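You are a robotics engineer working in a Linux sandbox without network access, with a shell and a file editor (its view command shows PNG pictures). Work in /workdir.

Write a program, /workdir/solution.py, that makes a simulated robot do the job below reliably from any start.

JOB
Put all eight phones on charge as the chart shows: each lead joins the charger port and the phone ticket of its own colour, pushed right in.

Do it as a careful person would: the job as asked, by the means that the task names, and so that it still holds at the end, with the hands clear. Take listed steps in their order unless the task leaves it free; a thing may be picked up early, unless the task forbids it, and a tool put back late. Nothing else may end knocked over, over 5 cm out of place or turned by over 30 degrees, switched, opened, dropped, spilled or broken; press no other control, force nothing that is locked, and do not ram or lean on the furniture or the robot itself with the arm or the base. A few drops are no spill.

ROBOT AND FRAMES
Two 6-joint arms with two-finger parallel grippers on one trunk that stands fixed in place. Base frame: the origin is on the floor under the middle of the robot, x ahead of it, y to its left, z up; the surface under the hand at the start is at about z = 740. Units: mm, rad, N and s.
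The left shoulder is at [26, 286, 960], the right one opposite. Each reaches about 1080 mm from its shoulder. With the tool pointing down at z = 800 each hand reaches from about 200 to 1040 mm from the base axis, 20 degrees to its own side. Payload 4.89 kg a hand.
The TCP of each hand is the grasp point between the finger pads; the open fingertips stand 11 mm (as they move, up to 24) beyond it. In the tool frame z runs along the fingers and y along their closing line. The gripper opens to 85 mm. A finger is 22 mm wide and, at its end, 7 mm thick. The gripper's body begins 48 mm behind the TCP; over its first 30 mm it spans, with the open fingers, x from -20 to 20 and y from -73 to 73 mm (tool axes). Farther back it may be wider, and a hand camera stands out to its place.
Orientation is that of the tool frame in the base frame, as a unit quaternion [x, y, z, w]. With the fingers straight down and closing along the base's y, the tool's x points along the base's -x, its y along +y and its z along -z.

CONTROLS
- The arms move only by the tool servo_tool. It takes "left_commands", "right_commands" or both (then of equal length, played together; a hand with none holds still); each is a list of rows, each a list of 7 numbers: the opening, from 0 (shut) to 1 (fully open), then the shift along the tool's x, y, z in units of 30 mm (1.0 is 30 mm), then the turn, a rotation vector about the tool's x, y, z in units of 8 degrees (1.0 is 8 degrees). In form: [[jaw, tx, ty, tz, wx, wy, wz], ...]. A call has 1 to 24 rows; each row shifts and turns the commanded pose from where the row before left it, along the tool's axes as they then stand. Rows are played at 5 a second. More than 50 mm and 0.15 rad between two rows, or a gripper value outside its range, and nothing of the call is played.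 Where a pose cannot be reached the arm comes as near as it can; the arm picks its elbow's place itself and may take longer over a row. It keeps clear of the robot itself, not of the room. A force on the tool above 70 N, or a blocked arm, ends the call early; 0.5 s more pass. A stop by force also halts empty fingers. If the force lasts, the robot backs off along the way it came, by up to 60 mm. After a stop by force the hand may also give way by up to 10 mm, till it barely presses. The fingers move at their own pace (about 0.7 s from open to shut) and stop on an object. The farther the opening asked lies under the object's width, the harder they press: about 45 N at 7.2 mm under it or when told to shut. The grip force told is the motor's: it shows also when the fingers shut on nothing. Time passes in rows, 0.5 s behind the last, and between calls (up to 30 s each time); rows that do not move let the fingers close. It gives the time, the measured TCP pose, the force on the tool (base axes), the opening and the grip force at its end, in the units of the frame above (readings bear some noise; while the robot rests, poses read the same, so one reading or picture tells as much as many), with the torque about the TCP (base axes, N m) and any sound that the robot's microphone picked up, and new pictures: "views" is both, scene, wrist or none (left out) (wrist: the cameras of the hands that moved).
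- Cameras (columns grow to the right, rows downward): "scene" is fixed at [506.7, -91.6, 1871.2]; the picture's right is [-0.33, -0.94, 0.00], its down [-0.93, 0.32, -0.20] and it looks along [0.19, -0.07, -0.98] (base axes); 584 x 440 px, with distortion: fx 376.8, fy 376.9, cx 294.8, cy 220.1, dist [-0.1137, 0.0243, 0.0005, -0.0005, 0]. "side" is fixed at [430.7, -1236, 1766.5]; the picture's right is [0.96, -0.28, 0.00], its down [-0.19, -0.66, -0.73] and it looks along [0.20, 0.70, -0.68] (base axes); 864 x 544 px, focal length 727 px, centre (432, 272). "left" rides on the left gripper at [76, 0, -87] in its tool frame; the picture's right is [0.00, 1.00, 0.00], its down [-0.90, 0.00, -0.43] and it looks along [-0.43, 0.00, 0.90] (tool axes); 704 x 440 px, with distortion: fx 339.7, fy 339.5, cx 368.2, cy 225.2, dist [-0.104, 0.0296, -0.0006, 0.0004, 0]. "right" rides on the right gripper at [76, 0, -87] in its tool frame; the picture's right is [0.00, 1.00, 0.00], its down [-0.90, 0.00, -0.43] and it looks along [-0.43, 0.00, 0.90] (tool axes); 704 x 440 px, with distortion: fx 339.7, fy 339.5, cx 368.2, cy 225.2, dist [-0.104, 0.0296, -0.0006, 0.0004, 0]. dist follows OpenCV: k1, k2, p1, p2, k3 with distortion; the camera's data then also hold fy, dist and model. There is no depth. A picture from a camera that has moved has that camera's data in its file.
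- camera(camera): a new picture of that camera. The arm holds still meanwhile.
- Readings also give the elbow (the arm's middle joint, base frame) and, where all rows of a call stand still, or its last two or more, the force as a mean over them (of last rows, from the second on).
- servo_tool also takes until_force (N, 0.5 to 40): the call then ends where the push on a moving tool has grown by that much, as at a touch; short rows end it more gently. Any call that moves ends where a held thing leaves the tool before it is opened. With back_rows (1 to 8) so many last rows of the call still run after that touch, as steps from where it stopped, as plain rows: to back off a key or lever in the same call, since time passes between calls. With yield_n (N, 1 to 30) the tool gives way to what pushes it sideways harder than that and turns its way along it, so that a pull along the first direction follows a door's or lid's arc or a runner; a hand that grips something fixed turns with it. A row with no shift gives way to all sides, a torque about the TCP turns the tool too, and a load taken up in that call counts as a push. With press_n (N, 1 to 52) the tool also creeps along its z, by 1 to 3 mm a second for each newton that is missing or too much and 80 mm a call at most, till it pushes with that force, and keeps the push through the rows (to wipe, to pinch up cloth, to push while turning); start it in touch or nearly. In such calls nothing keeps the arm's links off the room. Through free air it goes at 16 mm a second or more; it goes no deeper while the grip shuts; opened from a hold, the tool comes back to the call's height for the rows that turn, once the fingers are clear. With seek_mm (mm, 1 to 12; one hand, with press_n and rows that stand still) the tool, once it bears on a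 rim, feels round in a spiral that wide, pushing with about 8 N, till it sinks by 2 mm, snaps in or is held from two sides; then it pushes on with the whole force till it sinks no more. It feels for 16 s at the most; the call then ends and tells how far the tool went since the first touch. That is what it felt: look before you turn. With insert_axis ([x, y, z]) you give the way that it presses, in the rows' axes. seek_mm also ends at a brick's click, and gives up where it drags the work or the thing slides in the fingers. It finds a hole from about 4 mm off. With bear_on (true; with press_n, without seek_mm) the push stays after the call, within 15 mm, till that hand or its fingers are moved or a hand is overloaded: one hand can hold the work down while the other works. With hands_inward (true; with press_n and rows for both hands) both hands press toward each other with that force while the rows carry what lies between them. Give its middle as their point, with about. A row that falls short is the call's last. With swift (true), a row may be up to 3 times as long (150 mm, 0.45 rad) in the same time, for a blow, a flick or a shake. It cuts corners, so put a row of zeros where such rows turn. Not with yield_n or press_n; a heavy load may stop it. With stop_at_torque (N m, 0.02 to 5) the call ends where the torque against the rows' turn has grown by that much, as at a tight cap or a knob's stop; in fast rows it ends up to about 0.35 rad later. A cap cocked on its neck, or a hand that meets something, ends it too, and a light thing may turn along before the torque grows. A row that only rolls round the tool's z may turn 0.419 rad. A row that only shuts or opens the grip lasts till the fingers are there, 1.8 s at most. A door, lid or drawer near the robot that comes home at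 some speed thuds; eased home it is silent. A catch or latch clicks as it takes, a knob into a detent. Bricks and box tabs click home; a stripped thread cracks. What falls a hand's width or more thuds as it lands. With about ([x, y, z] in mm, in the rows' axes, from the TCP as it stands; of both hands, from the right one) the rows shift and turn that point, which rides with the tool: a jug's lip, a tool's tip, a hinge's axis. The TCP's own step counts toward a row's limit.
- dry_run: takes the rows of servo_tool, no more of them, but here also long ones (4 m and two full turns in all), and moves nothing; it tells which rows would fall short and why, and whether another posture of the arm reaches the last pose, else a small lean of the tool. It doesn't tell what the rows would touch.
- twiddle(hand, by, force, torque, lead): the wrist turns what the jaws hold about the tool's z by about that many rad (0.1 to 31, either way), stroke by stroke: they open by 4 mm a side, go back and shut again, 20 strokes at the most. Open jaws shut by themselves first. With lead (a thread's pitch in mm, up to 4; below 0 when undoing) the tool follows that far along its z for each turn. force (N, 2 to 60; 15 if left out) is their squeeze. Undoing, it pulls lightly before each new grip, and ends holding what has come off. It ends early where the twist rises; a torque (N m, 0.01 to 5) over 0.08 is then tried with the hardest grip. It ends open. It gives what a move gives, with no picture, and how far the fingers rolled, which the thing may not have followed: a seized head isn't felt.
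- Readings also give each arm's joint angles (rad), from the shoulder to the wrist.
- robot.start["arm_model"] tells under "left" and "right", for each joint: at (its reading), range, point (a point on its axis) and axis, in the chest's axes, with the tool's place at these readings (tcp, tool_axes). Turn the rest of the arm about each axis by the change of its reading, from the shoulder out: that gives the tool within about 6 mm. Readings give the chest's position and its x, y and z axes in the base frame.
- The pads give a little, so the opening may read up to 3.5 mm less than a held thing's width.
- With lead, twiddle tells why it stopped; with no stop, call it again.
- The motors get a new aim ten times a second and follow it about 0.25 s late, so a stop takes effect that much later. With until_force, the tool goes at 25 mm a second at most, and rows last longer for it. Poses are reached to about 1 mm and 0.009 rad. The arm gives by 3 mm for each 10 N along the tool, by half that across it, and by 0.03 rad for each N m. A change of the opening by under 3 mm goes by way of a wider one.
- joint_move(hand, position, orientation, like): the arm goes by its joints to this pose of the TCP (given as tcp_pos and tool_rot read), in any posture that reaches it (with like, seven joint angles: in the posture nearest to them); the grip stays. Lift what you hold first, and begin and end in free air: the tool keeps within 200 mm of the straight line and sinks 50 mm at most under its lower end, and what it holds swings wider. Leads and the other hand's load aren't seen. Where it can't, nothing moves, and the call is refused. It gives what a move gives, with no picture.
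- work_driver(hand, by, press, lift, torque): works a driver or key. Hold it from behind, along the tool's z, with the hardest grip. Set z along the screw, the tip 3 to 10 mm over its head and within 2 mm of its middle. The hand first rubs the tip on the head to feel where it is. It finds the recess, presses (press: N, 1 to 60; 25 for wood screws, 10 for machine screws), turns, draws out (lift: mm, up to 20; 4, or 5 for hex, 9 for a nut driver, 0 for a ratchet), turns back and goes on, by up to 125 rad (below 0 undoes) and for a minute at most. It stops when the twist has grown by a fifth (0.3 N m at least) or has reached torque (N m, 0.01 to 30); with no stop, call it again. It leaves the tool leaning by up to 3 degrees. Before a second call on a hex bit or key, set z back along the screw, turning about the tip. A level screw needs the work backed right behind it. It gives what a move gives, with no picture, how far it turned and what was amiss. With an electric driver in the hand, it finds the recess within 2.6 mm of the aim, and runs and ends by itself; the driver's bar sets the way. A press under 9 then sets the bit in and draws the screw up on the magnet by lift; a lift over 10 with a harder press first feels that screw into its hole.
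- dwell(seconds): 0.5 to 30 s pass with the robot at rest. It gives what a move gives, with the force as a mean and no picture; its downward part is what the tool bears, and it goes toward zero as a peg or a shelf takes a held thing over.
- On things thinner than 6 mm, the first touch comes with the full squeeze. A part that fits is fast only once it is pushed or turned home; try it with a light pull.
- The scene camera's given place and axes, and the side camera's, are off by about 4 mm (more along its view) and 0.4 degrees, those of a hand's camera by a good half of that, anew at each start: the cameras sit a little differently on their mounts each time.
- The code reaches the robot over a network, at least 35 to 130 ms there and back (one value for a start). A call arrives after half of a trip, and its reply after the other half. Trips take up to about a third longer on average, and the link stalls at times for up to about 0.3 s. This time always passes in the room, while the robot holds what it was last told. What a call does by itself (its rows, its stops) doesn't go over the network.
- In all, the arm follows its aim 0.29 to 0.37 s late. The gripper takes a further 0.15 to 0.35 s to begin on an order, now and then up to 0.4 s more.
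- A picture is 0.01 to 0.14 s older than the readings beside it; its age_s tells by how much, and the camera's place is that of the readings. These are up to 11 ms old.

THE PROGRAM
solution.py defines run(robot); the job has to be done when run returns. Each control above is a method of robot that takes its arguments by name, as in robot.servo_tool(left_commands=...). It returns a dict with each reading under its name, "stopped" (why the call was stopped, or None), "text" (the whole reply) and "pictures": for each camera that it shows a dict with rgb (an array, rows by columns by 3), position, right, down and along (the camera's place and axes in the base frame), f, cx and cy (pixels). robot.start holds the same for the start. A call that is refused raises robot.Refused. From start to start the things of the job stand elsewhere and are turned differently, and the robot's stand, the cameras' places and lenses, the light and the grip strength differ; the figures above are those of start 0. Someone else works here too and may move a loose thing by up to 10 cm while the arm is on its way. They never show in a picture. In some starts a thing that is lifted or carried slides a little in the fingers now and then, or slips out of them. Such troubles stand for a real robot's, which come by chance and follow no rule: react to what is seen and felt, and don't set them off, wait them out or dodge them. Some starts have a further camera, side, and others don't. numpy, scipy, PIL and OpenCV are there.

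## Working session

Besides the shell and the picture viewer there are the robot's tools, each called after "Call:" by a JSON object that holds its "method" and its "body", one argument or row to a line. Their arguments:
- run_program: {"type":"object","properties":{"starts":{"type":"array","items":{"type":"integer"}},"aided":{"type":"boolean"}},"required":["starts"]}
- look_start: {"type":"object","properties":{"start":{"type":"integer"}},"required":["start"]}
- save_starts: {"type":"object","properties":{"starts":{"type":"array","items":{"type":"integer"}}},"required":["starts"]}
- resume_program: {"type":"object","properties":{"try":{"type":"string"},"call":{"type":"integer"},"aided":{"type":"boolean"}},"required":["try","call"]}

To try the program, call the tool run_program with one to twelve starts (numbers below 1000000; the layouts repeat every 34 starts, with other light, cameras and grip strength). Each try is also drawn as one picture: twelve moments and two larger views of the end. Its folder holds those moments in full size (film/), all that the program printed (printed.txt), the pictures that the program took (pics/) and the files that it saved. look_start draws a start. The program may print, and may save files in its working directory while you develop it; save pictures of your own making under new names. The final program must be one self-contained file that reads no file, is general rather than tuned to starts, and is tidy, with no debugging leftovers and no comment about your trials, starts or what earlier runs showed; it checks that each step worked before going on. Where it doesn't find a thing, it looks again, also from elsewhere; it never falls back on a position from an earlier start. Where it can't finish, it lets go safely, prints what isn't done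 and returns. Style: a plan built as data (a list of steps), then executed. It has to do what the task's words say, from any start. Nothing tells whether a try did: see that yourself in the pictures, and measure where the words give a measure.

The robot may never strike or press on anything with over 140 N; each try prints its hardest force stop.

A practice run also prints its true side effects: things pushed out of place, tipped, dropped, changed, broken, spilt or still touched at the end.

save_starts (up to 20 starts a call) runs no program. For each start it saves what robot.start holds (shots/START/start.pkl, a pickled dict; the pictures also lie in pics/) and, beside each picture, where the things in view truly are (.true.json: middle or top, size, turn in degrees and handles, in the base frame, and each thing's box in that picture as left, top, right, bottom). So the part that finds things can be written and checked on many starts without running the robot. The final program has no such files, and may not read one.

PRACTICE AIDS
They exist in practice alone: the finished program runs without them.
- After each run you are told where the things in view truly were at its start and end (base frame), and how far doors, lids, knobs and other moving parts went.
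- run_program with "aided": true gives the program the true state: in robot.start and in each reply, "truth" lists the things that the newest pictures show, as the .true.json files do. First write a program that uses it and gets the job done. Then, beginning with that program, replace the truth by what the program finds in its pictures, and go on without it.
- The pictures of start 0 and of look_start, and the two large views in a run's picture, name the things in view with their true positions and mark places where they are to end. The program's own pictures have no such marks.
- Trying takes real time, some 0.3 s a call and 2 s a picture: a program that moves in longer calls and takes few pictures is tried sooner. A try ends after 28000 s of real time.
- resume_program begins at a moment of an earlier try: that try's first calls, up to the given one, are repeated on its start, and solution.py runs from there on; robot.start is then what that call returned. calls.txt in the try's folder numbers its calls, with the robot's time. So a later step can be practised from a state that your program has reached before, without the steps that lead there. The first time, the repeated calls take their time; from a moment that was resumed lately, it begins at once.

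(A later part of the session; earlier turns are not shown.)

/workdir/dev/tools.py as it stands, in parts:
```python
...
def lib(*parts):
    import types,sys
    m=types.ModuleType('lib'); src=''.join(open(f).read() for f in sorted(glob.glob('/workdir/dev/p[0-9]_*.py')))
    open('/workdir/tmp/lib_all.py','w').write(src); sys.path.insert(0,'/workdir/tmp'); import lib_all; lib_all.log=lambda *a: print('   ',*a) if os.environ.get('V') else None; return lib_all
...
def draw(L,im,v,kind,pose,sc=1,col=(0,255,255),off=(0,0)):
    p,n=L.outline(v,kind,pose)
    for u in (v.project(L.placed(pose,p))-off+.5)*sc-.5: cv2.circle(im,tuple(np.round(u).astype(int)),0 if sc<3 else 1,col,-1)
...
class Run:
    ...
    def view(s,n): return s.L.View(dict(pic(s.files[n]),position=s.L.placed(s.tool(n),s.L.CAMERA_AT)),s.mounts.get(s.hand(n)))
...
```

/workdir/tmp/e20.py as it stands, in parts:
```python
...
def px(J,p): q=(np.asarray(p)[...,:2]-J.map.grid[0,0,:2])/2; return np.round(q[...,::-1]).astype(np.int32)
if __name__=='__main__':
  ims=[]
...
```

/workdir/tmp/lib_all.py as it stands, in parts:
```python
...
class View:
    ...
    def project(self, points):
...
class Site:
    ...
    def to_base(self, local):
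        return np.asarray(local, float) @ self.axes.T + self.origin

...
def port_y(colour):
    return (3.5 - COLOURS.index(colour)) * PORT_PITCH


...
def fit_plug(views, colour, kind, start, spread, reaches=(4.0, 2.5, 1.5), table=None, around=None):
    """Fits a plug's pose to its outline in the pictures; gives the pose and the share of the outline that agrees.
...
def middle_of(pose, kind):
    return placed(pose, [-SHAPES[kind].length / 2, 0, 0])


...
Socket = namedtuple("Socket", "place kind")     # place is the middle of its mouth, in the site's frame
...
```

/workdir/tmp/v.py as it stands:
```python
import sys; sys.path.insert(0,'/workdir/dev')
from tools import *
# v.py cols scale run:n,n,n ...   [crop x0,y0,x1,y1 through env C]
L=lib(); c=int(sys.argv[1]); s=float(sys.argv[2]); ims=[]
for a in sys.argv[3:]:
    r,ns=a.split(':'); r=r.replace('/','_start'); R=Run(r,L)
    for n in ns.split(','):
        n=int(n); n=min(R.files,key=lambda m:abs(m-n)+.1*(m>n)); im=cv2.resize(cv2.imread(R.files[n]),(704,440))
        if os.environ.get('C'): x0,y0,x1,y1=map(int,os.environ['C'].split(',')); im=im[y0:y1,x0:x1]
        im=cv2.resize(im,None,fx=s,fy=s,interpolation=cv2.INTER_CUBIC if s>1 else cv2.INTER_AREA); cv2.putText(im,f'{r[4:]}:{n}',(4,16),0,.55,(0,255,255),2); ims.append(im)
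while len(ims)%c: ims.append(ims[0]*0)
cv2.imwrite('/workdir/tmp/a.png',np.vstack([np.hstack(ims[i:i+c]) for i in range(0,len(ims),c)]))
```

```bash
cd /workdir && ls runs/020_start78/pics | wc -l; python tmp/tr.py 020/86 020/88 020/91 020/72 020/87
```

```text
246
##### runs/020_start86
ok: p0:loca p0:meas p18:surv p31:set_-ora-cha p35:surv p58:set_-pin-cha p62:surv p85:set_-whi-cha p90:surv p113:gre-cha p133:gre-pho p153:blu-cha p176:blu-pho
p199 == plug_in pink charger
p207 sight right [3 -594 8 -123 0 98] 0.66 -> [5 -592 7 -106 -20 -43] 0.80
p207 rival [10 -590 12 -96 -11 -8] 0.25
p207 grip right [14 -578 30 -101 -3 -13] 26.00 0.00
p207 width 18.20 
p207 taken 18.20 [0 0 0] [14 -575 32 -101 -3 -12]
p207 TROUBLE the fingers shut to 18 mm
ok: p207:surv p225:red-cha p248:red-pho p271:ora-cha p294:ora-pho
p316 == plug_in pink charger
p324 sight right [3 -594 8 -122 0 97] 0.69 -> [7 -592 7 -106 -21 -43] 0.75
p324 rival [5 -591 14 -109 -8 -6] 0.29
p324 grip right [15 -578 30 -101 -3 -13] 26.00 0.00
p324 width 18.10 
p324 taken 18.10 [1 0 1] [16 -577 27 -101 -3 -13]
p324 TROUBLE the fingers shut to 18 mm
ok: p324:surv p342:pur-cha p368:pur-pho
p395 == plug_in pink charger
p403 sight right [5 -594 8 -122 0 98] 0.71 -> [8 -585 6 -74 -28 2] 0.84
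p403 rival [7 -584 16 -76 -12 1] 0.32
p403 grip right [5 -573 32 -74 -10 1] 26.00 0.00
p403 width 15.80 
p403 taken 15.80 [0 0 0] [6 -573 32 -74 -10 1]
p403 place [-35 -590 -75] 12.08
p419 sight right [-29 -584 14 -77 0 84] 0.73 -> [-27 -584 8 -74 1 89] 0.79
p419 rival [-28 -583 13 -75 6 65] 0.51
p419 grip right [-32 -566 25 -74 1 0] 18.00 0.00
p419 width 8.50 
p419 taken 8.50 [0 0 0] [-33 -565 26 -75 1 0]
p419 place [-195 130 -90] 51.36
p436 sight right [-192 128 4 -90 0 0] 0.60 -> [-192 128 7 -83 -17 67] 0.80
p436 rival [-191 128 10 -82 -13 42] 0.50
p436 grip left [-190 123 23 -81 0 -5] 18.00 0.00
p436 width 9.00 
p436 taken 9.00 [0 0 0] [-190 124 25 -81 0 -5]
p446 meet [-2 -8 6 0 0 0] False
p446 width 
p446 place [25 430 0] 9.20
p446 TROUBLE the other hand missed the plug
ok: p446:surv
p469 == plug_in yellow charger
p473 sight right [-28 -466 4 -44 0 0] 0.84 -> [-29 -465 4 -41 0 0] 0.65
p473 rival [-49 -475 3 -64 0 0] 0.73
p473 grip right [-41 -453 24 -41 0 0] 23.50 278.33
p473 TROUBLE other leads crowd the plug
ok: p473:surv p486:free-yel p493:surv p516:whi-cha p534:whi-pho p554:yel-cha p582:yel-pho p604:pin-cha p655:pin-pho p709:insp p737:park
##### runs/020_start88
ok: p0:loca p0:meas p18:surv p30:set_-yel-cha p34:surv p56:set_-ora-cha p60:surv
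p83 == set_aside purple charger
p87 sight right [-188 104 4 133 0 0] 0.61 -> [-197 102 8 127 -2 90] 0.88
p87 grip right [-187 87 26 127 0 0] 15.50 203.24
p87 TROUBLE other leads crowd the plug
ok: p87:surv p99:free-pur p105:surv p127:pin-cha p146:pin-pho p166:gre-cha p188:gre-pho p209:whi-cha
p230 == plug_in white phone
p240 sight right [-206 -32 3 97 0 -2] 0.75 -> [-207 -33 4 98 0 29] 0.71
p240 grip right [-198 -50 28 98 0 14] 22.00 0.00
p240 width 10.70 
p245 unrolled [10] [0] [-204 -51 30 98 0 0]
p245 pressed [11] [12] [0 0 0] [-205 -51 29 98 0 0]
p245 taken 2.80 [1 0 9] [-204 -51 32 98 0 0]
p245 TROUBLE the fingers shut to 2 mm
ok: p245:surv
p261 == land_again white
p261 width 16.00 
p261 HEARD pop
p269 landing [-156 28] 10.96 side 1.00 aside 0.00
p272 hold [2 0 0] [0 2 0] 0.55
      push 0.29S
ok: p276:whi-pho p310:blu-cha p331:blu-pho p351:pur-cha p372:pur-pho p392:red-cha p413:red-pho p434:ora-cha p464:ora-pho p490:yel-cha p513:yel-pho p533:insp p551:park
##### runs/020_start91
ok: p0:loca p0:meas p18:surv p31:set_-pur-cha p36:surv p59:yel-cha p77:yel-pho p97:gre-cha p118:gre-pho
p140 == plug_in pink charger
p148 sight right [-214 -161 4 -60 0 0] 0.69 -> [-215 -160 4 -57 0 0] 0.74
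p148 rival [-217 -162 3 -62 0 0] 0.44
p148 grip right [-224 -145 24 -57 0 0] 26.00 0.00
p148 width 15.90 
p148 taken 15.90 [0 0 1] [-224 -145 24 -57 0 0]
p154 place [-15 -590 -60] 57.88
p154 TROUBLE the white lead lies where its loop will be
ok: p154:surv p173:blu-cha p193:blu-pho p215:red-cha p237:red-pho
p258 == plug_in orange charger
p266 sight right [-67 -283 4 73 0 0] 0.85 -> [-66 -283 4 72 0 0] 0.90
p266 grip right [-73 -301 24 72 0 0] 23.50 244.76
p266 TROUBLE other leads crowd the plug
ok: p266:surv p279:set_-whi-cha p284:surv
p307 == set_aside orange charger
p312 sight right [-67 -284 4 72 0 0] 0.90 -> [-66 -283 4 72 0 0] 0.96
p312 grip right [-73 -301 24 72 0 0] 23.50 243.85
p312 TROUBLE other leads crowd the plug
ok: p312:surv p325:pin-cha p343:pin-pho p363:pur-cha p386:pur-pho
p408 == set_aside orange charger
p416 sight right [-67 -283 4 72 0 0] 0.90 -> [-66 -283 4 72 0 0] 0.91
p416 grip right [-73 -301 24 72 0 0] 23.50 240.73
p416 TROUBLE other leads crowd the plug
ok: p416:surv p429:free-ora p436:surv p459:whi-cha
p487 == plug_in white phone
p497 sight right [-27 -79 3 19 0 0] 0.61 -> None 0.00
p502 sight right [2 -219 3 -181 0 0] 0.48 -> None 0.00
p508 sight right [-44 110 3 -138 0 0] 0.47 -> [-32 75 3 -113 0 0] 0.15
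p512 sight right [-65 -176 3 14 0 0] 0.46 -> None 0.00
p516 TROUBLE the plug wasn't found
ok: p516:surv
p529 == land_again white
p529 width 16.00 
p529 HEARD pop
p538 landing [-156 28] 10.96 side 1.00 aside 0.00
p541 hold [0 0 0] [0 2 0] 0.47
      push -1.40S
ok: p545:whi-pho p566:ora-cha p587:ora-pho p623:insp p642:park
##### runs/020_start72
ok: p0:loca p0:meas p18:surv
p30 == set_aside orange charger
p34 sight right [-82 114 4 116 0 0] 0.96 -> [-83 116 4 116 0 0] 1.00
p34 grip right [-75 100 24 116 0 0] 26.00 0.13
p34 width 15.90 
p34 taken 15.90 [0 -1 0] [-75 99 25 116 0 0]
p34 TROUBLE the right hand was stopped in row 8 (right hand): the held thing left the tool; the commanded pose is now the measured
ok: p34:surv p51:set_-pur-cha p55:surv p77:set_-red-cha p81:surv p103:ora-cha p120:ora-pho p141:yel-cha p164:yel-pho p186:pin-cha p207:pin-pho p229:gre-cha p251:gre-pho p273:red-cha p294:red-pho p314:whi-cha p336:whi-pho p356:blu-cha p377:blu-pho
p399 == plug_in purple charger
p407 sight right [-108 -388 4 98 0 0] 0.96 -> [-108 -386 4 98 0 0] 0.88
p407 grip right [-106 -404 24 98 0 0] 26.00 0.00
p407 width 16.00 
p407 taken 16.00 [0 0 0] [-105 -403 24 98 0 0]
p413 landing [-220 -170] 0.00 side -1.00 aside -9.00
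p416 hold [0 0 -3] [0 2 0] 0.69
      push -1.03 -2.97
p421 place [25 -430 0] 8.60
p421 TROUBLE the plug didn't go in
ok: p421:surv p444:pur-cha p463:pur-pho p483:insp p501:park
##### runs/020_start87
ok: p0:loca p0:meas p18:surv p31:set_-ora-cha p35:surv p58:set_-gre-cha p62:surv p85:set_-pin-cha p90:surv p113:set_-yel-cha p118:surv p141:whi-cha p161:whi-pho p181:pur-cha p204:pur-pho p224:pin-cha p247:pin-pho p275:red-cha p302:red-pho p324:ora-cha p346:ora-pho p366:yel-cha p388:yel-pho p408:gre-cha p431:gre-pho
p452 == plug_in blue charger
p460 sight right [-227 333 4 72 0 0] 0.96 -> [-227 334 4 72 0 0] 0.97
p460 grip right [-233 318 24 72 0 0] 23.50 8.25
p460 width 15.80 
p460 taken 15.80 [0 0 1] [-234 318 24 72 0 0]
p460 TROUBLE the right hand was stopped in row 8 (right hand): the held thing left the tool; the commanded pose is now the measure
ok: p460:surv p478:blu-cha p496:blu-pho p518:insp p538:park
```

```bash
cd /workdir && A=1 X=1 W=170 python tmp/tr.py 020/78 | grep -A22 "plug_in orange charger" | head -40; grep -n "==\|inspect" runs/020_start78/log.txt | sed 's/ \+/ /g' | cut -c1-90
```

```text
p124 == plug_in orange charger
p133 sight right [-61 -565 4 -159 -1 0] 0.95 -> [-61 -565 4 -156 0 0] 0.93
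p133 grip right [-45 -558 24 -156 0 0] 26.00 0.00
p133 down [-1 0 0 0 0 0] [0 0 0] False
p133 width 15.80 
p133 taken 15.80 [0 0 0] [-47 -558 25 -157 0 0]
p139 landing [-239 154] 14.20 side -1.00 aside -9.00
p142 hold [1 0 -1] [0 -2 0] 0.84
p142 ready (0, 0) [0 0 0 0]
p142 ready (0, 0) [0 0 0 0]
p146 enter [3 0 0 0] [-5 0 3] False
      push -0.26S
p146 == plug_in orange phone
p157 sight left [-252 155 3 -152 0 0] 0.95 -> [-253 155 3 -151 0 0] 1.00
p157 grip left [-237 163 24 -151 0 0] 22.00 0.00
p157 down [0 -1 0 0 0 0] [0 0 0] False
p157 width 12.00 
p157 taken 12.00 [0 0 0] [-238 162 24 -151 0 0]
p163 hold [1 0 0] [0 0 0] 0.83
p163 ready (0, 0) [0 0 0 0]
p163 ready (0, 0) [0 0 0 0]
p163 ready (0, 0) [0 0 0 0]
p163 ready (0, 0) [0 0 0 0]
1: 0 p0 0s 0r == locate_charger
2: 0 p0 0s 2r == measure_sockets
12: 18 p18 26s 50r == survey_leads
15: 31 p31 48s 160r == set_aside blue charger
22: 45 p35 102s 261r == survey_leads
25: 58 p58 120s 331r == set_aside orange charger
32: 73 p62 181s 444r == survey_leads
35: 86 p86 199s 550r == plug_in red charger
47: 107 p103 261s 675r == plug_in red phone
59: 128 p124 297s 772r == plug_in orange charger
71: 150 p146 341s 882r == plug_in orange phone
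84: 173 p169 382s 976r == plug_in yellow charger
96: 194 p190 418s 1056r == plug_in yellow phone
108: 215 p211 452s 1144r == plug_in pink charger
120: 237 p233 492s 1241r == plug_in pink phone
136: 263 p259 530s 1335r == plug_in green charger
149: 285 p281 569s 1435r == plug_in green phone
162: 307 p303 604s 1523r == plug_in white charger
176: 329 p325 640s 1610r == plug_in white phone
187: 349 p345 675s 1688r == plug_in blue charger
199: 371 p367 714s 1790r == plug_in blue phone
213: 396 p392 756s 1897r == plug_in purple charger
227: 419 p415 792s 2015r == plug_in purple phone
239: 440 p436 826s 2099r == inspect_plugs
240: 452 p452 837s 2119r inspect purple round -0.24 0.97 1.00
241: 452 p452 837s 2120r inspect orange flat -1.00 0.91 1.00
242: 452 p452 837s 2120r inspect red usb 0.05 0.76 1.00
243: 452 p452 837s 2120r inspect yellow flat -1.13 0.81 1.00
244: 452 p452 837s 2120r inspect purple usb 0.03 0.73 0.78
245: 452 p452 837s 2120r inspect orange usb 1.26 0.74 1.00
246: 452 p452 837s 2121r inspect white flat -0.16 0.94 1.00
247: 452 p452 837s 2121r inspect pink flat -0.29 0.77 1.00
248: 452 p452 837s 2121r inspect green round -1.04 0.94 1.00
249: 452 p452 837s 2121r inspect yellow usb 0.31 0.78 1.00
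250: 452 p452 837s 2121r inspect blue flat -1.00 0.96 1.00
251: 452 p452 837s 2121r inspect white usb -2.28 0.84 1.00
252: 452 p452 837s 2121r inspect pink usb 0.26 0.71 1.00
253: 452 p452 837s 2121r inspect green usb -2.01 0.85 1.00
254: 452 p452 837s 2122r inspect blue usb 0.14 0.78 1.00
255: 452 p452 837s 2122r inspect red round -0.86 0.55 1.00
257: 454 p454 842s 2128r == park
```

```bash
cd /workdir && ls runs/020_start78/pics | sed -n 55,110p | tr '\n' ' '; python tmp/v.py 3 0.75 020/78:139,142,146,163,168,442,444,452,9999
```

```text
077_right.json 077_right.png 093_right.json 093_right.png 095_right.json 095_right.png 098_right.json 098_right.png 100_right.json 100_right.png 103_left.json 103_left.png 106_left.json 106_left.png 109_left.json 109_left.png 111_left.json 111_left.png 118_left.json 118_left.png 121_left.json 121_left.png 125_left.json 125_left.png 132_left.json 132_left.png 134_left.json 134_left.png 136_left.json 136_left.png 143_left.json 143_left.png 148_left.json 148_left.png 157_right.json 157_right.png 159_right.json 159_right.png 165_right.json 165_right.png 169_right.json 169_right.png 173_right.json 173_right.png 180_right.json 180_right.png 183_left.json 183_left.png 185_left.json 185_left.png 192_left.json 192_left.png 198_left.json 198_left.png 205_left.json 205_left.png 
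```

View /workdir/tmp/a.png

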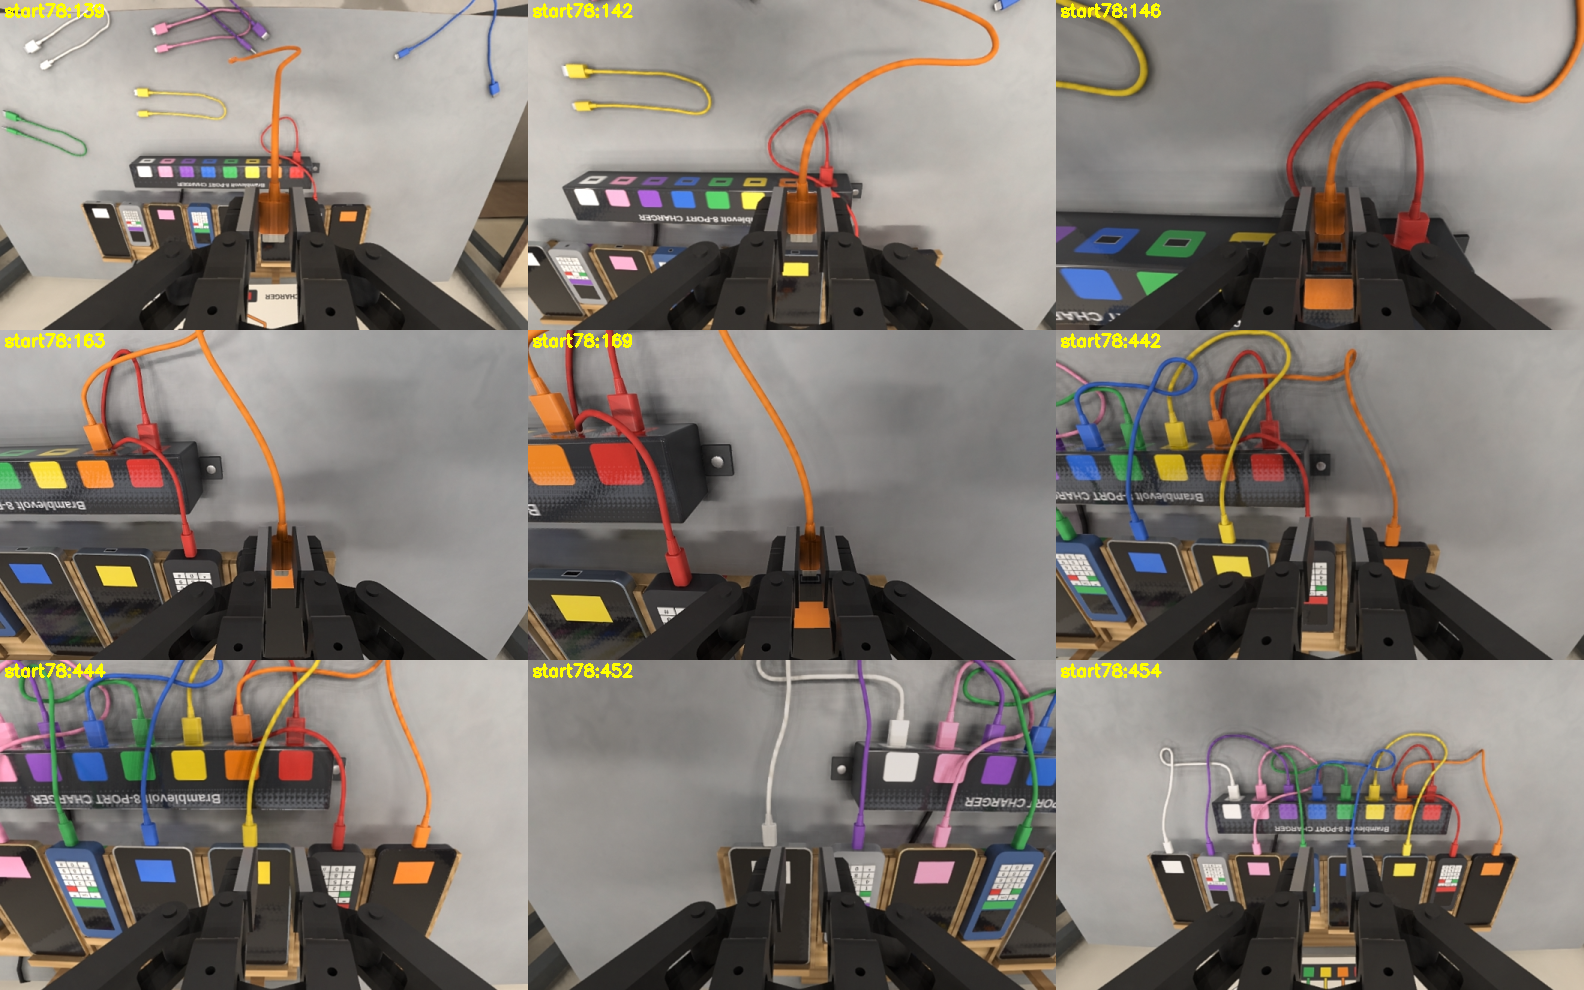

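```bash
cd /workdir && python - <<'E'
import sys; sys.path.insert(0,'/workdir/dev')
from tools import *
L=lib(); R=Run('020_start78',L)
print([n for n in sorted(R.files) if 135<n<175])
ims=[]
for n,box in ((142,(300,130,460,270)),(163,(50,70,210,210)),(169,(0,40,200,215)),(442,(160,70,320,210))):
    n=min(R.files,key=lambda m:abs(m-n)); im=cv2.imread(R.files[n]); x0,y0,x1,y1=box
    ims.append(cv2.resize(im[y0:y1,x0:x1],(640,560),interpolation=cv2.INTER_CUBIC))
cv2.imwrite('tmp/a.png',np.vstack([np.hstack(ims[:2]),np.hstack(ims[2:])]))
E
ls runs/020_start78
```

```text
[139, 142, 146, 152, 155, 157, 163, 169]
calls.txt
film
film.png
log.pkl
log.txt
pics
printed.txt
solution.py
```

View /workdir/tmp/a.png

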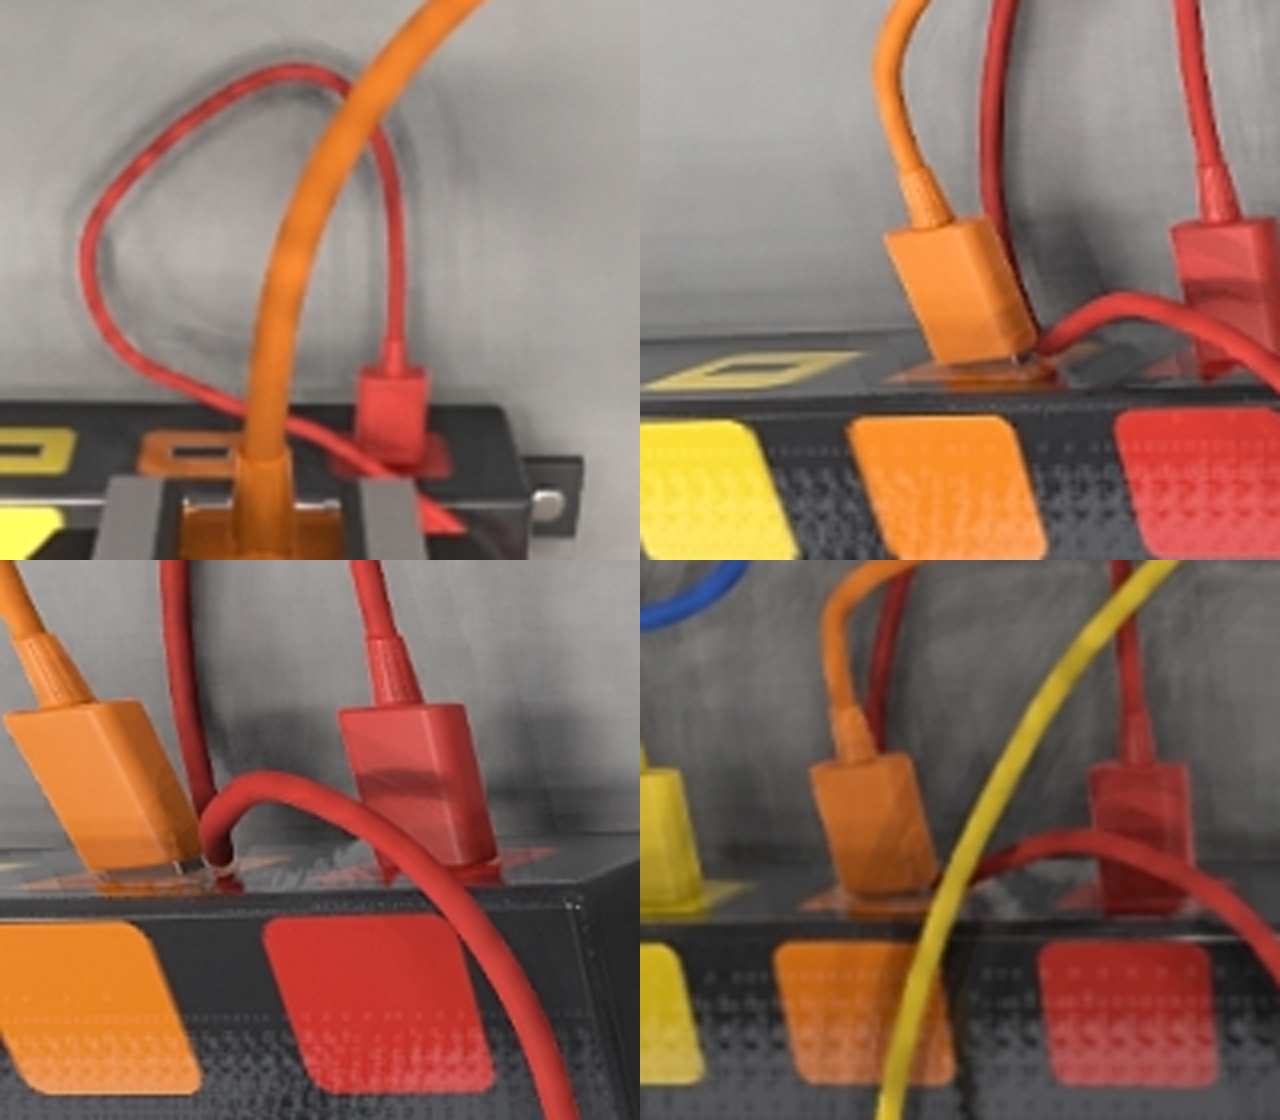

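```bash
cd /workdir && cat dev/tools.py; cat tmp/e24.py; cat tmp/resume.py; cat tmp/ed.py; for d in runs/017_* runs/020_*; do echo -n "$(ls $d/pics | wc -l) "; done
```

```text
import json,glob,pickle,cv2,numpy as np
def pic(f):
    d=json.load(open(f[:-4]+'.json')); d['rgb']=cv2.imread(f)[...,::-1].copy(); return d
def pics(run,h): return [f for f in sorted(glob.glob(f'{run}/pics/*_{h}.png'),key=lambda f:int(f.split('/')[-1].split('_')[0])) if '/000_' not in f]
def lib(*parts):
    import types,sys
    m=types.ModuleType('lib'); src=''.join(open(f).read() for f in sorted(glob.glob('/workdir/dev/p[0-9]_*.py')))
    open('/workdir/tmp/lib_all.py','w').write(src); sys.path.insert(0,'/workdir/tmp'); import lib_all; lib_all.log=lambda *a: print('   ',*a) if os.environ.get('V') else None; return lib_all
KIND=dict(red='round',orange='flat',yellow='flat',green='round',blue='flat',purple='round',pink='flat',white='flat')
def truth(s):
    T={}
    for f in glob.glob(f'/workdir/shots/{s}/pics/*.true.json'):
        for t in json.load(open(f))['things']: T[t['name']]=t
    return T
def draw(L,im,v,kind,pose,sc=1,col=(0,255,255),off=(0,0)):
    p,n=L.outline(v,kind,pose)
    for u in (v.project(L.placed(pose,p))-off+.5)*sc-.5: cv2.circle(im,tuple(np.round(u).astype(int)),0 if sc<3 else 1,col,-1)
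import re,os
class Run:
    def __init__(s,d,L):
        s.d=d=d if '/' in d else '/workdir/runs/'+d; s.L=L; s.log=pickle.load(open(d+'/log.pkl','rb'))
        fs=[f for f in sorted(glob.glob(d+'/pics/*.png'),key=lambda f:int(f.split('/')[-1].split('_')[0])) if '/000_' not in f]
        s.files=dict(zip([e['n'] for e in s.log if e['call']=='camera'],fs)); s.lines=open(d+'/log.txt').read().split('\n')
        l=[l for l in s.lines if ' site ' in l]
        if l:
            l=l[-1]; m=re.search(r'site \[(.*?)\] (\S+)',l); s.site=L.Site(*map(float,m[1].split()),float(m[2]))
            s.mounts={h:np.array(re.search(h+r':(\S+)',l)[1].split(','),float) for h in('left','right')}
    def hand(s,n): return s.files[n].split('_')[-1][:-4]
    def view(s,n): return s.L.View(dict(pic(s.files[n]),position=s.L.placed(s.tool(n),s.L.CAMERA_AT)),s.mounts.get(s.hand(n)))
    def before(s,n,k=1): return [m for m in s.files if m<n][-k]
    def tool(s,n):
        h=s.hand(n)
        from scipy.spatial.transform import Rotation
        e=[e for e in s.log[:n] if h+'_tcp_pos' in e][-1]
        return np.r_[e[h+'_tcp_pos'],s.L.angles_of(Rotation.from_quat(e[h+'_tool_rot']).as_matrix()*[-1,1,-1])]
def nums(t): return np.array(t.split(),float)
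import sys; sys.path.insert(0,'/workdir/tmp')
from e20 import *
import collections
B=collections.defaultdict(list)
for d in sorted(glob.glob('runs/0[12][70]_*')):
    if not os.path.exists(d+'/log.txt') or d[5:8]=='010': continue
    for l in open(d+'/log.txt'):
        w=l.split()
        if len(w)>4 and w[4]=='inspect': B[w[5],w[6]].append((float(w[7]),float(w[8]),float(w[9]),d[5:]))
for k in sorted(B,key=lambda k:(k[1]!='usb',k)):
    a=np.array([x[:3] for x in B[k]]); m=max(B[k]); print(k,len(a),'back',np.percentile(a[:,0],[0,10,50,90,100]).round(2),'agree min',a[:,1].min(),'share min',a[:,2].min(),m[3])
# resume.py "017/3:45:survey_leads;plug_in orange charger;END" ...  -> solution.py that goes on from those moments
import sys,re,pickle,glob,json; sys.path.insert(0,'/workdir/dev')
import numpy as np
states={}
for a in sys.argv[1:]:
    r,n,*steps=a.split(':'); n=int(n); d='/workdir/runs/'+r.replace('/','_start'); S=dict(phones={},seated=set(),sides={},moves={},steps=[s.split() for s in ''.join(steps).split(';') if s])
    log=pickle.load(open(d+'/log.pkl','rb'))
    for l in open(d+'/log.txt'):
        w=l.split()
        if len(w)<5 or not w[0].isdigit(): continue
        if int(w[0])>n: break
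        if w[4]=='site':
            m=re.search(r'site \[(.*?)\] (\S+)',l); S['site']=[*map(float,m[1].split()),float(m[2])]
            S['mounts']={h:list(map(float,re.search(h+r':(\S+)',l)[1].split(','))) for h in('left','right')}
        if w[4]=='phone': S['phones'][w[5]]=max(eval(l[l.index('['):]))[1:]
        if w[4]=='==': step=w[5:]
        if w[4]=='survey':
            for c,v in re.findall(r'(\w+):(\S+)',l): S['sides'].setdefault(c,float(v.split(',')[-1]))
        if w[4] in('push','enter') and 'snap' in l: S['seated'].add((step[1],step[2] if len(step)>2 else 'charger'))
    for m in range(n):
        if 'time' in log[m] and log[m]['call']!='camera': t=log[m]['time']
    st=pickle.load(open('/workdir/shots/%d/start.pkl'%(int(r.split('/')[1])%34),'rb'))
    S['model']=json.loads(json.dumps(st['arm_model'],default=lambda x:np.asarray(x).tolist()))
    S['last']={k:np.asarray(v).tolist() for e in log[:n] for k,v in e.items() if k.startswith(('left_','right_','chest'))}
    states[t]=S; print(a,t,sorted(S['seated']))
src=''.join(open(f).read() for f in sorted(glob.glob('/workdir/dev/p[0-9]_*.py')))
src+='''
STATES=%r
_init=Job.__init__
def _resume(self, robot):
    t=min(STATES,key=lambda t:abs(t-robot.start.get('time',0))); S=STATES[t]
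    robot.start={**S['last'],'arm_model':S['model'],**robot.start}
    _init(self, robot)
    self.site=Site(*S['site']); self.map=TableMap(self.site); self.sides=S['sides']
    for arm in self.arms: arm.mount=np.array(S['mounts'][arm.hand])
    for c in COLOURS:
        self.sockets[c,'charger']=Socket(np.array([0.,port_y(c),0]),'usb'); self.sockets[c,'phone']=Socket(np.array(S['phones'][c][1]),S['phones'][c][0])
    for p in S['seated']: self.note_seated(*p)
    for w in S['steps']:
        if w==['END']: raise SystemError('end of the experiment')
        execute(self,[Step(getattr(Job,w[0]),tuple(w[1:]))])
Job.__init__=_resume
'''%states
src+=open('/workdir/dev/x_debug.py').read().replace("print(traceback.format_exc()[-600:])","print(traceback.format_exc()[-(600 if 'end of the exp' not in traceback.format_exc() else 25):])")
open('/workdir/solution.py','w').write(src)
def ed(path, *pairs):
    path='/workdir/dev/'+path; s=open(path).read()
    for old,new in zip(pairs[::2],pairs[1::2]):
        assert s.count(old)==1,(s.count(old),old)
        s=s.replace(old,new)
    open(path,'w').write(s)
266 306 436 304 284 344 260 458 258 252 274 278 252 262 280 266 270 266 246 378 292 316 282 378 
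```

```bash
cd /workdir && cat > tmp/e30.py <<'E'
import sys; sys.path.insert(0,'/workdir/dev')
from tools import *
L=lib(); _o=L.outline
def rear(view,kind,pose,spacing=1.2):
    p,n=_o(view,kind,pose,0.8); k=p[:,0]<-4; return p[k],n[k]
def sockets(R):
    S={}
    for l in R.lines:
        w=l.split()
        if len(w)>4 and w[4]=='phone':
            q,k,p=max(eval(l[l.index('['):])); S[w[5],'phone']=L.Socket(np.array(p),k)
    for c in L.COLOURS: S[c,'charger']=L.Socket(np.array([0.,L.port_y(c),0]),'usb')
    return S
def inspect_views(R):
    n=[int(l.split()[0]) for l in R.lines if ' inspect ' in l][-1]
    ns=[m for m in R.files if m<=n][-6:]
    return ns,[R.view(m) for m in ns]
if __name__=='__main__':
    L.outline=rear; out=[]
    for d in sorted(glob.glob('runs/017_*')+glob.glob('runs/020_*')):
        R=Run(d,L)
        if not any(' inspect ' in l for l in R.lines): continue
        ns,views=inspect_views(R); row=[]
        for (c,e),s in sockets(R).items():
            home=np.r_[R.site.to_base(s.place),R.site.heading,0,0]; mid=L.middle_of(home,s.kind)
            vs=sorted(views,key=lambda v:np.linalg.norm(v.place-mid))[:2]
            pose,ag=L.fit_plug(vs,c,s.kind,home,(4,1,0.3,4,0.5,0.5))
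            back=(L.middle_of(home,s.kind)-L.middle_of(pose,s.kind))@R.site.axes[:,0]
            out.append((d[5:],c,e,back,pose[3]-home[3],ag))
        for e in('charger','phone'): print(d[5:].ljust(13),e[:2],' '.join('%5.1f/%-2.0f'%(o[3],o[4]) + ('?' if o[5]<.5 else ' ') for o in out[-16:] if o[2]==e),flush=True)
    pickle.dump(out,open('tmp/e30.pkl','wb'))
E
python tmp/e30.py
```

```text
017_start0    ch  -0.3/0    -0.1/-1    0.1/-0   -0.2/-0    0.0/-1    0.2/-0    0.2/-1    0.0/0  
017_start0    ph  -0.5/0    -0.6/0    -0.8/0    -1.0/0    -1.0/0    -0.6/0    -0.5/-0    0.3/0  
017_start15   ch  -0.2/-0    0.2/-1    0.4/-1   -0.2/-0    0.0/1    -0.2/-0    0.1/-1    0.0/0  
017_start15   ph  -1.6/-0   -1.4/1    -0.8/-0   -1.1/-0   -0.6/0    -1.4/0    -0.8/0    -1.5/-1 
017_start16   ch   0.0/0 ?   0.0/0 ?   0.0/0 ?   0.0/0 ?   0.0/0 ?   0.0/0 ?   0.2/-0    0.0/-0 
017_start16   ph   0.0/0 ?   1.3/0 ?  -1.7/-1?   0.0/0 ?   0.0/0 ?   0.0/0 ?  -0.1/0     0.0/0 ?
017_start2    ch   0.3/0     1.0/-1    0.7/1     0.3/1     0.9/0     0.5/-0    0.6/-1   -0.0/-0 
017_start2    ph  -0.8/0    -0.5/-0   -0.8/1    -0.6/-1   -0.5/-0   -0.8/-0   -0.3/-1   -2.4/1  
017_start21   ch  -0.1/0     0.4/-2    0.1/0     0.2/-0    0.2/-0    0.2/-0    0.7/-1    0.4/0  
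017_start21   ph  -0.9/0    -0.9/1    -0.6/-1   -1.0/-0   -0.7/-0   -0.9/-0   -0.7/1    -0.3/0  
017_start25   ch   0.6/-0    1.2/-1    0.7/-3   -0.2/-1    0.2/-0    0.1/-1    0.1/0    -0.2/-0 
017_start25   ph  -0.3/0    -0.6/0    -0.5/0    -0.9/0    -0.5/-1   -0.9/0    -0.9/-1   -0.9/0  
017_start27   ch   0.6/0     0.9/-0    1.1/-0   -0.0/-0    0.0/-0   -0.3/-0    0.3/0     0.2/-1 
017_start27   ph  -0.6/0    -0.2/0    -0.5/-1   -1.2/-0   -1.9/-0   -1.6/-0   -1.1/1    -2.5/1  
017_start30   ch   0.2/0     0.5/-1    0.4/-1    0.3/-0    0.4/-0    0.3/-0    0.9/1     0.2/0  
017_start30   ph  -0.8/0    -0.5/0    -0.2/-0   -1.1/0    -0.7/0    -0.9/-0   -0.4/-1   -0.5/1  
017_start31   ch   0.2/0     1.0/-1    0.5/-0   -0.1/0    -0.1/-0    0.0/-0    0.4/-0    0.1/-0 
017_start31   ph  -0.6/1    -0.3/0    -0.5/1    -1.5/-0   -1.0/-0   -1.1/0    -1.0/0    -0.4/-0 
017_start6    ch   0.4/0     0.6/-1    0.4/-0    0.1/-0    0.4/-1    0.2/-0    0.6/-1   -0.3/0  
017_start6    ph  -0.4/0    -0.5/0     0.1/1    -0.6/-0   -0.3/0    -1.1/-0   -0.5/-0   -0.8/0  
017_start9    ch   0.2/0     0.9/-1    0.3/0     0.3/-0    0.5/-1    0.6/-1    0.8/-1    0.2/-1 
017_start9    ph  -0.8/1    -1.1/-0   -1.1/-1   -1.2/-0   -0.8/0    -1.3/-0   -0.4/-1   -1.8/0  
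020_start101  ch  -0.1/-0    0.3/-1    0.1/-0    0.1/-0    0.1/-0    0.1/-0    0.5/1    -0.0/-1 
020_start101  ph  -0.9/-1   -0.8/1    -0.5/-1   -1.1/-0   -0.9/-0   -1.5/-0   -0.5/1    -0.8/0  
020_start69   ch  -0.3/1    -0.1/-0    0.2/-0   -0.2/-1   -0.1/-1   -0.1/-0    0.2/-0   -0.2/-1 
020_start69   ph  -1.0/-0   -0.9/-0   -0.8/0    -0.7/-0   -0.9/0    -1.2/0    -0.3/-1   -0.7/0  
020_start72   ch  -0.1/0     0.0/-1    0.2/-0    0.2/-0    0.3/0     0.4/0     0.5/0     0.2/0  
020_start72   ph  -1.3/-0   -1.0/0    -0.9/-1   -1.2/-0   -0.8/-0   -0.9/0    -0.3/1    -0.1/1  
020_start73   ch   0.2/0     0.9/-2    0.6/0     0.2/-0    0.7/-0    0.4/-0    1.9/-6    0.2/-0 
020_start73   ph  -0.6/1    -0.6/1    -0.6/-0   -1.2/-0   -0.7/-0   -1.1/-0    1.7/1    -2.7/0  
020_start75   ch   0.5/-0    0.9/-1    0.6/-0    0.4/-0    0.6/-1    0.6/-1    0.4/-1    0.1/-0 
020_start75   ph  -0.8/0    -0.3/0    -0.8/-0   -1.2/-0   -1.0/-1   -1.7/0    -0.9/1    -3.0/0  
020_start76   ch   0.5/0     0.6/-0    0.8/0     0.4/-0    0.6/-0    0.4/0     0.7/-0    0.2/0  
020_start76   ph  -0.6/1    -0.4/0    -0.0/-2   -0.9/-1   -0.5/-0   -0.6/0    -0.1/1    -2.5/1  
020_start78   ch   0.1/0     1.9/4     0.3/0    -0.0/-0    0.2/0     0.1/-0    0.3/0    -0.1/-0 
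020_start78   ph  -0.7/0    -0.6/0    -0.8/1    -1.3/-0   -1.1/0    -0.8/0    -0.6/1    -0.4/0  
020_start86   ch   0.7/-0    1.0/0     0.7/-1    0.4/-0    0.6/-1    0.8/-0    1.1/1     1.0/-0 
020_start86   ph  -0.0/-0    0.8/0     0.3/-0   -0.4/-0   -0.7/-0   -0.4/-0   -0.5/1    -0.4/0  
020_start87   ch  -0.1/-0    0.4/-1    0.1/-2    0.2/-0    0.0/0     0.0/0     0.4/-0    0.2/-0 
020_start87   ph  -0.7/1    -1.0/1    -0.3/-0   -1.4/-0   -1.1/0    -1.0/-0   -0.7/0    -1.1/-0 
020_start88   ch   0.4/-0    0.9/-1    0.9/-0    0.3/-0    0.3/0     0.2/0     0.3/-0    0.1/-0 
020_start88   ph  -0.0/0    -0.3/0    -0.8/-0   -0.9/-0   -0.8/0    -1.3/0    -1.1/0    -2.4/0  
020_start90   ch   0.6/0     0.7/-1    0.6/0     0.3/-0    0.5/-0    0.5/-0    0.7/-1    0.1/-0 
020_start90   ph   0.2/0     0.1/0    -0.2/-1   -0.6/0    -0.4/0    -0.9/0    -0.1/1    -2.7/1  
020_start91   ch  -0.1/1     0.9/-0    0.6/-1    0.2/-0    0.4/0     0.5/-0    1.4/-1    0.3/-1 
020_start91   ph  -0.2/2    -0.4/-1   -0.4/-0   -0.9/0    -0.6/-0   -1.1/-0   -0.2/2    -0.1/0  
```

```bash
cd /workdir && cat > tmp/e31.py <<'E'
import sys; sys.path.insert(0,'/workdir/tmp')
from e30 import *
ims=[]
for a in sys.argv[1:]:
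    r,c,e=a.split(':'); R=Run(r.replace('/','_start'),L); s=sockets(R)[c,e]
    ns,views=inspect_views(R)
    home=np.r_[R.site.to_base(s.place),R.site.heading,0,0]; mid=L.middle_of(home,s.kind)
    for n,v in sorted(zip(ns,views),key=lambda v:np.linalg.norm(v[1].place-mid))[:2]:
        u=np.round(v.project(mid)).astype(int); o=u-[45,45]; im=cv2.copyMakeBorder(v.rgb.astype(np.uint8)[...,::-1],50,50,50,50,0)[o[1]+50:o[1]+140,o[0]+50:o[0]+140]
        im=cv2.resize(im,None,fx=4,fy=4,interpolation=cv2.INTER_CUBIC)
        if not os.environ.get('N'): draw(L,im,v,s.kind,home,4,off=o)
        cv2.putText(im,f'{a}:{n}',(4,16),0,.5,(0,255,255),1); ims.append(im)
while len(ims)%4: ims.append(ims[0]*0)
cv2.imwrite('tmp/a.png',np.vstack([np.hstack(ims[i:i+4]) for i in range(0,len(ims),4)]))
E
python tmp/e31.py 020/73:pink:charger 020/73:pink:phone 020/91:pink:charger 017/25:yellow:charger 017/25:orange:charger 020/86:orange:phone
```

```text
(no output)
```

View /workdir/tmp/a.png

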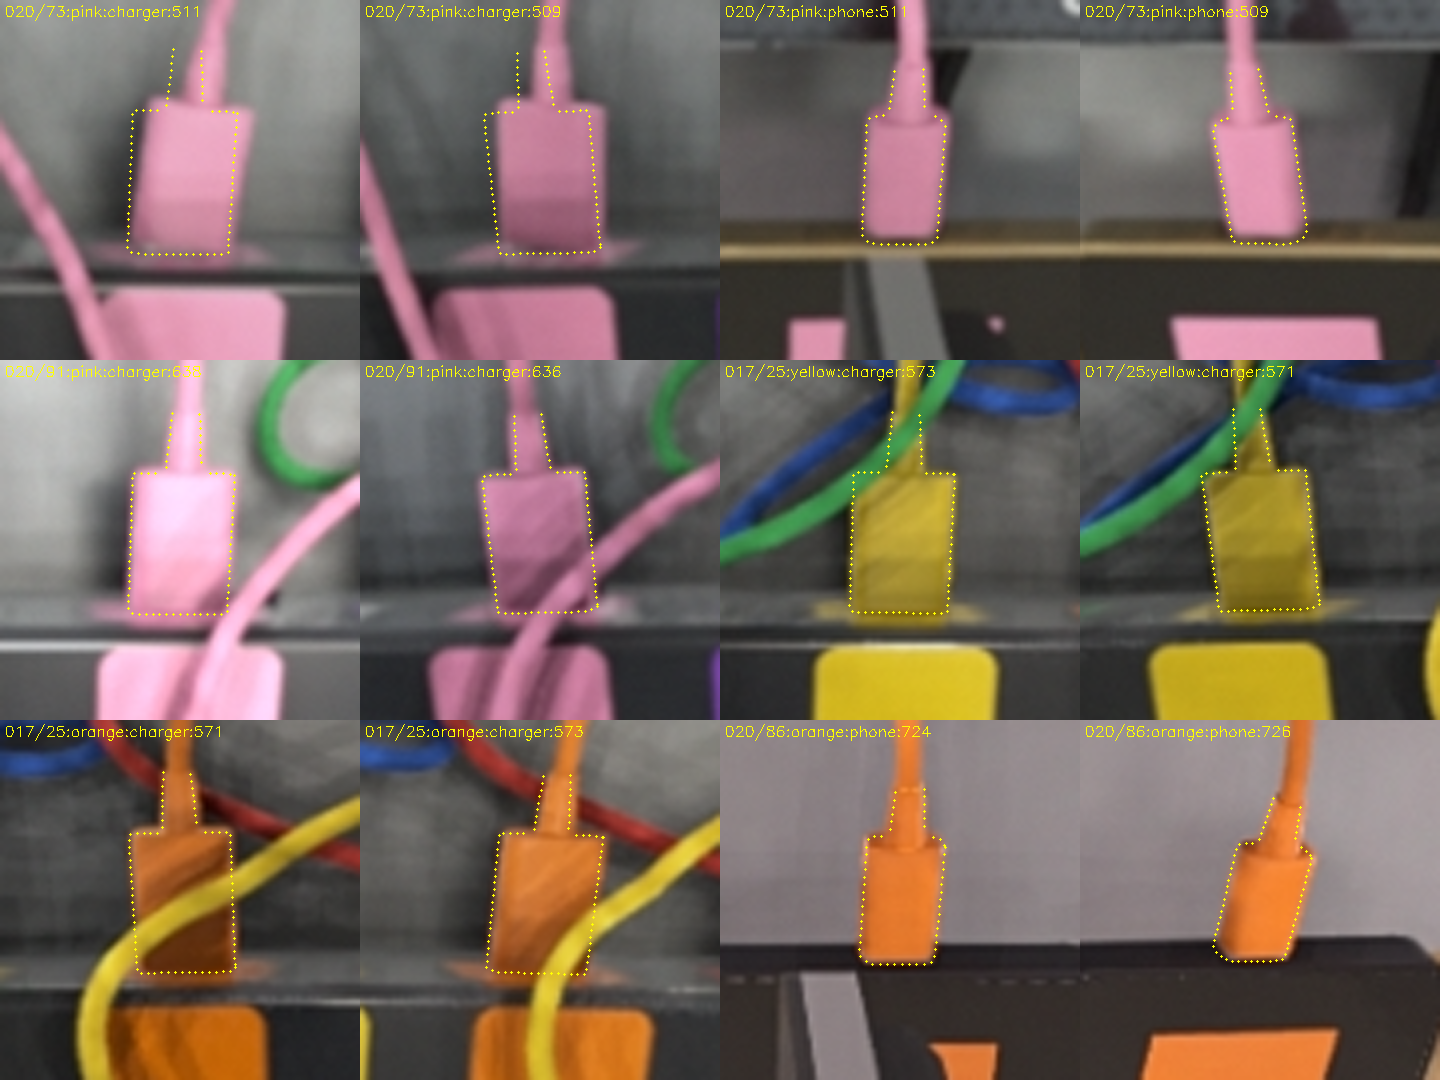

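```bash
cd /workdir && python tmp/tr.py 020/73; python tmp/v.py 2 1.1 020/73:509,511,513,9999; tail -c 1500 runs/020_start73/printed.txt
```

```text
##### runs/020_start73
ok: p0:loca p0:meas p18:surv p31:set_-ora-cha p36:surv p59:set_-whi-cha p64:surv p87:pin-cha p107:pin-pho p175:whi-cha p200:whi-pho p220:pur-cha p242:pur-pho p262:gre-cha p284:gre-pho p305:blu-cha p347:blu-pho p367:red-cha p389:red-pho p410:ora-cha p432:ora-pho p453:yel-cha p477:yel-pho p497:insp p515:park
All eight phones are on charge.
troubles 0 real 2504 cpu 182
```

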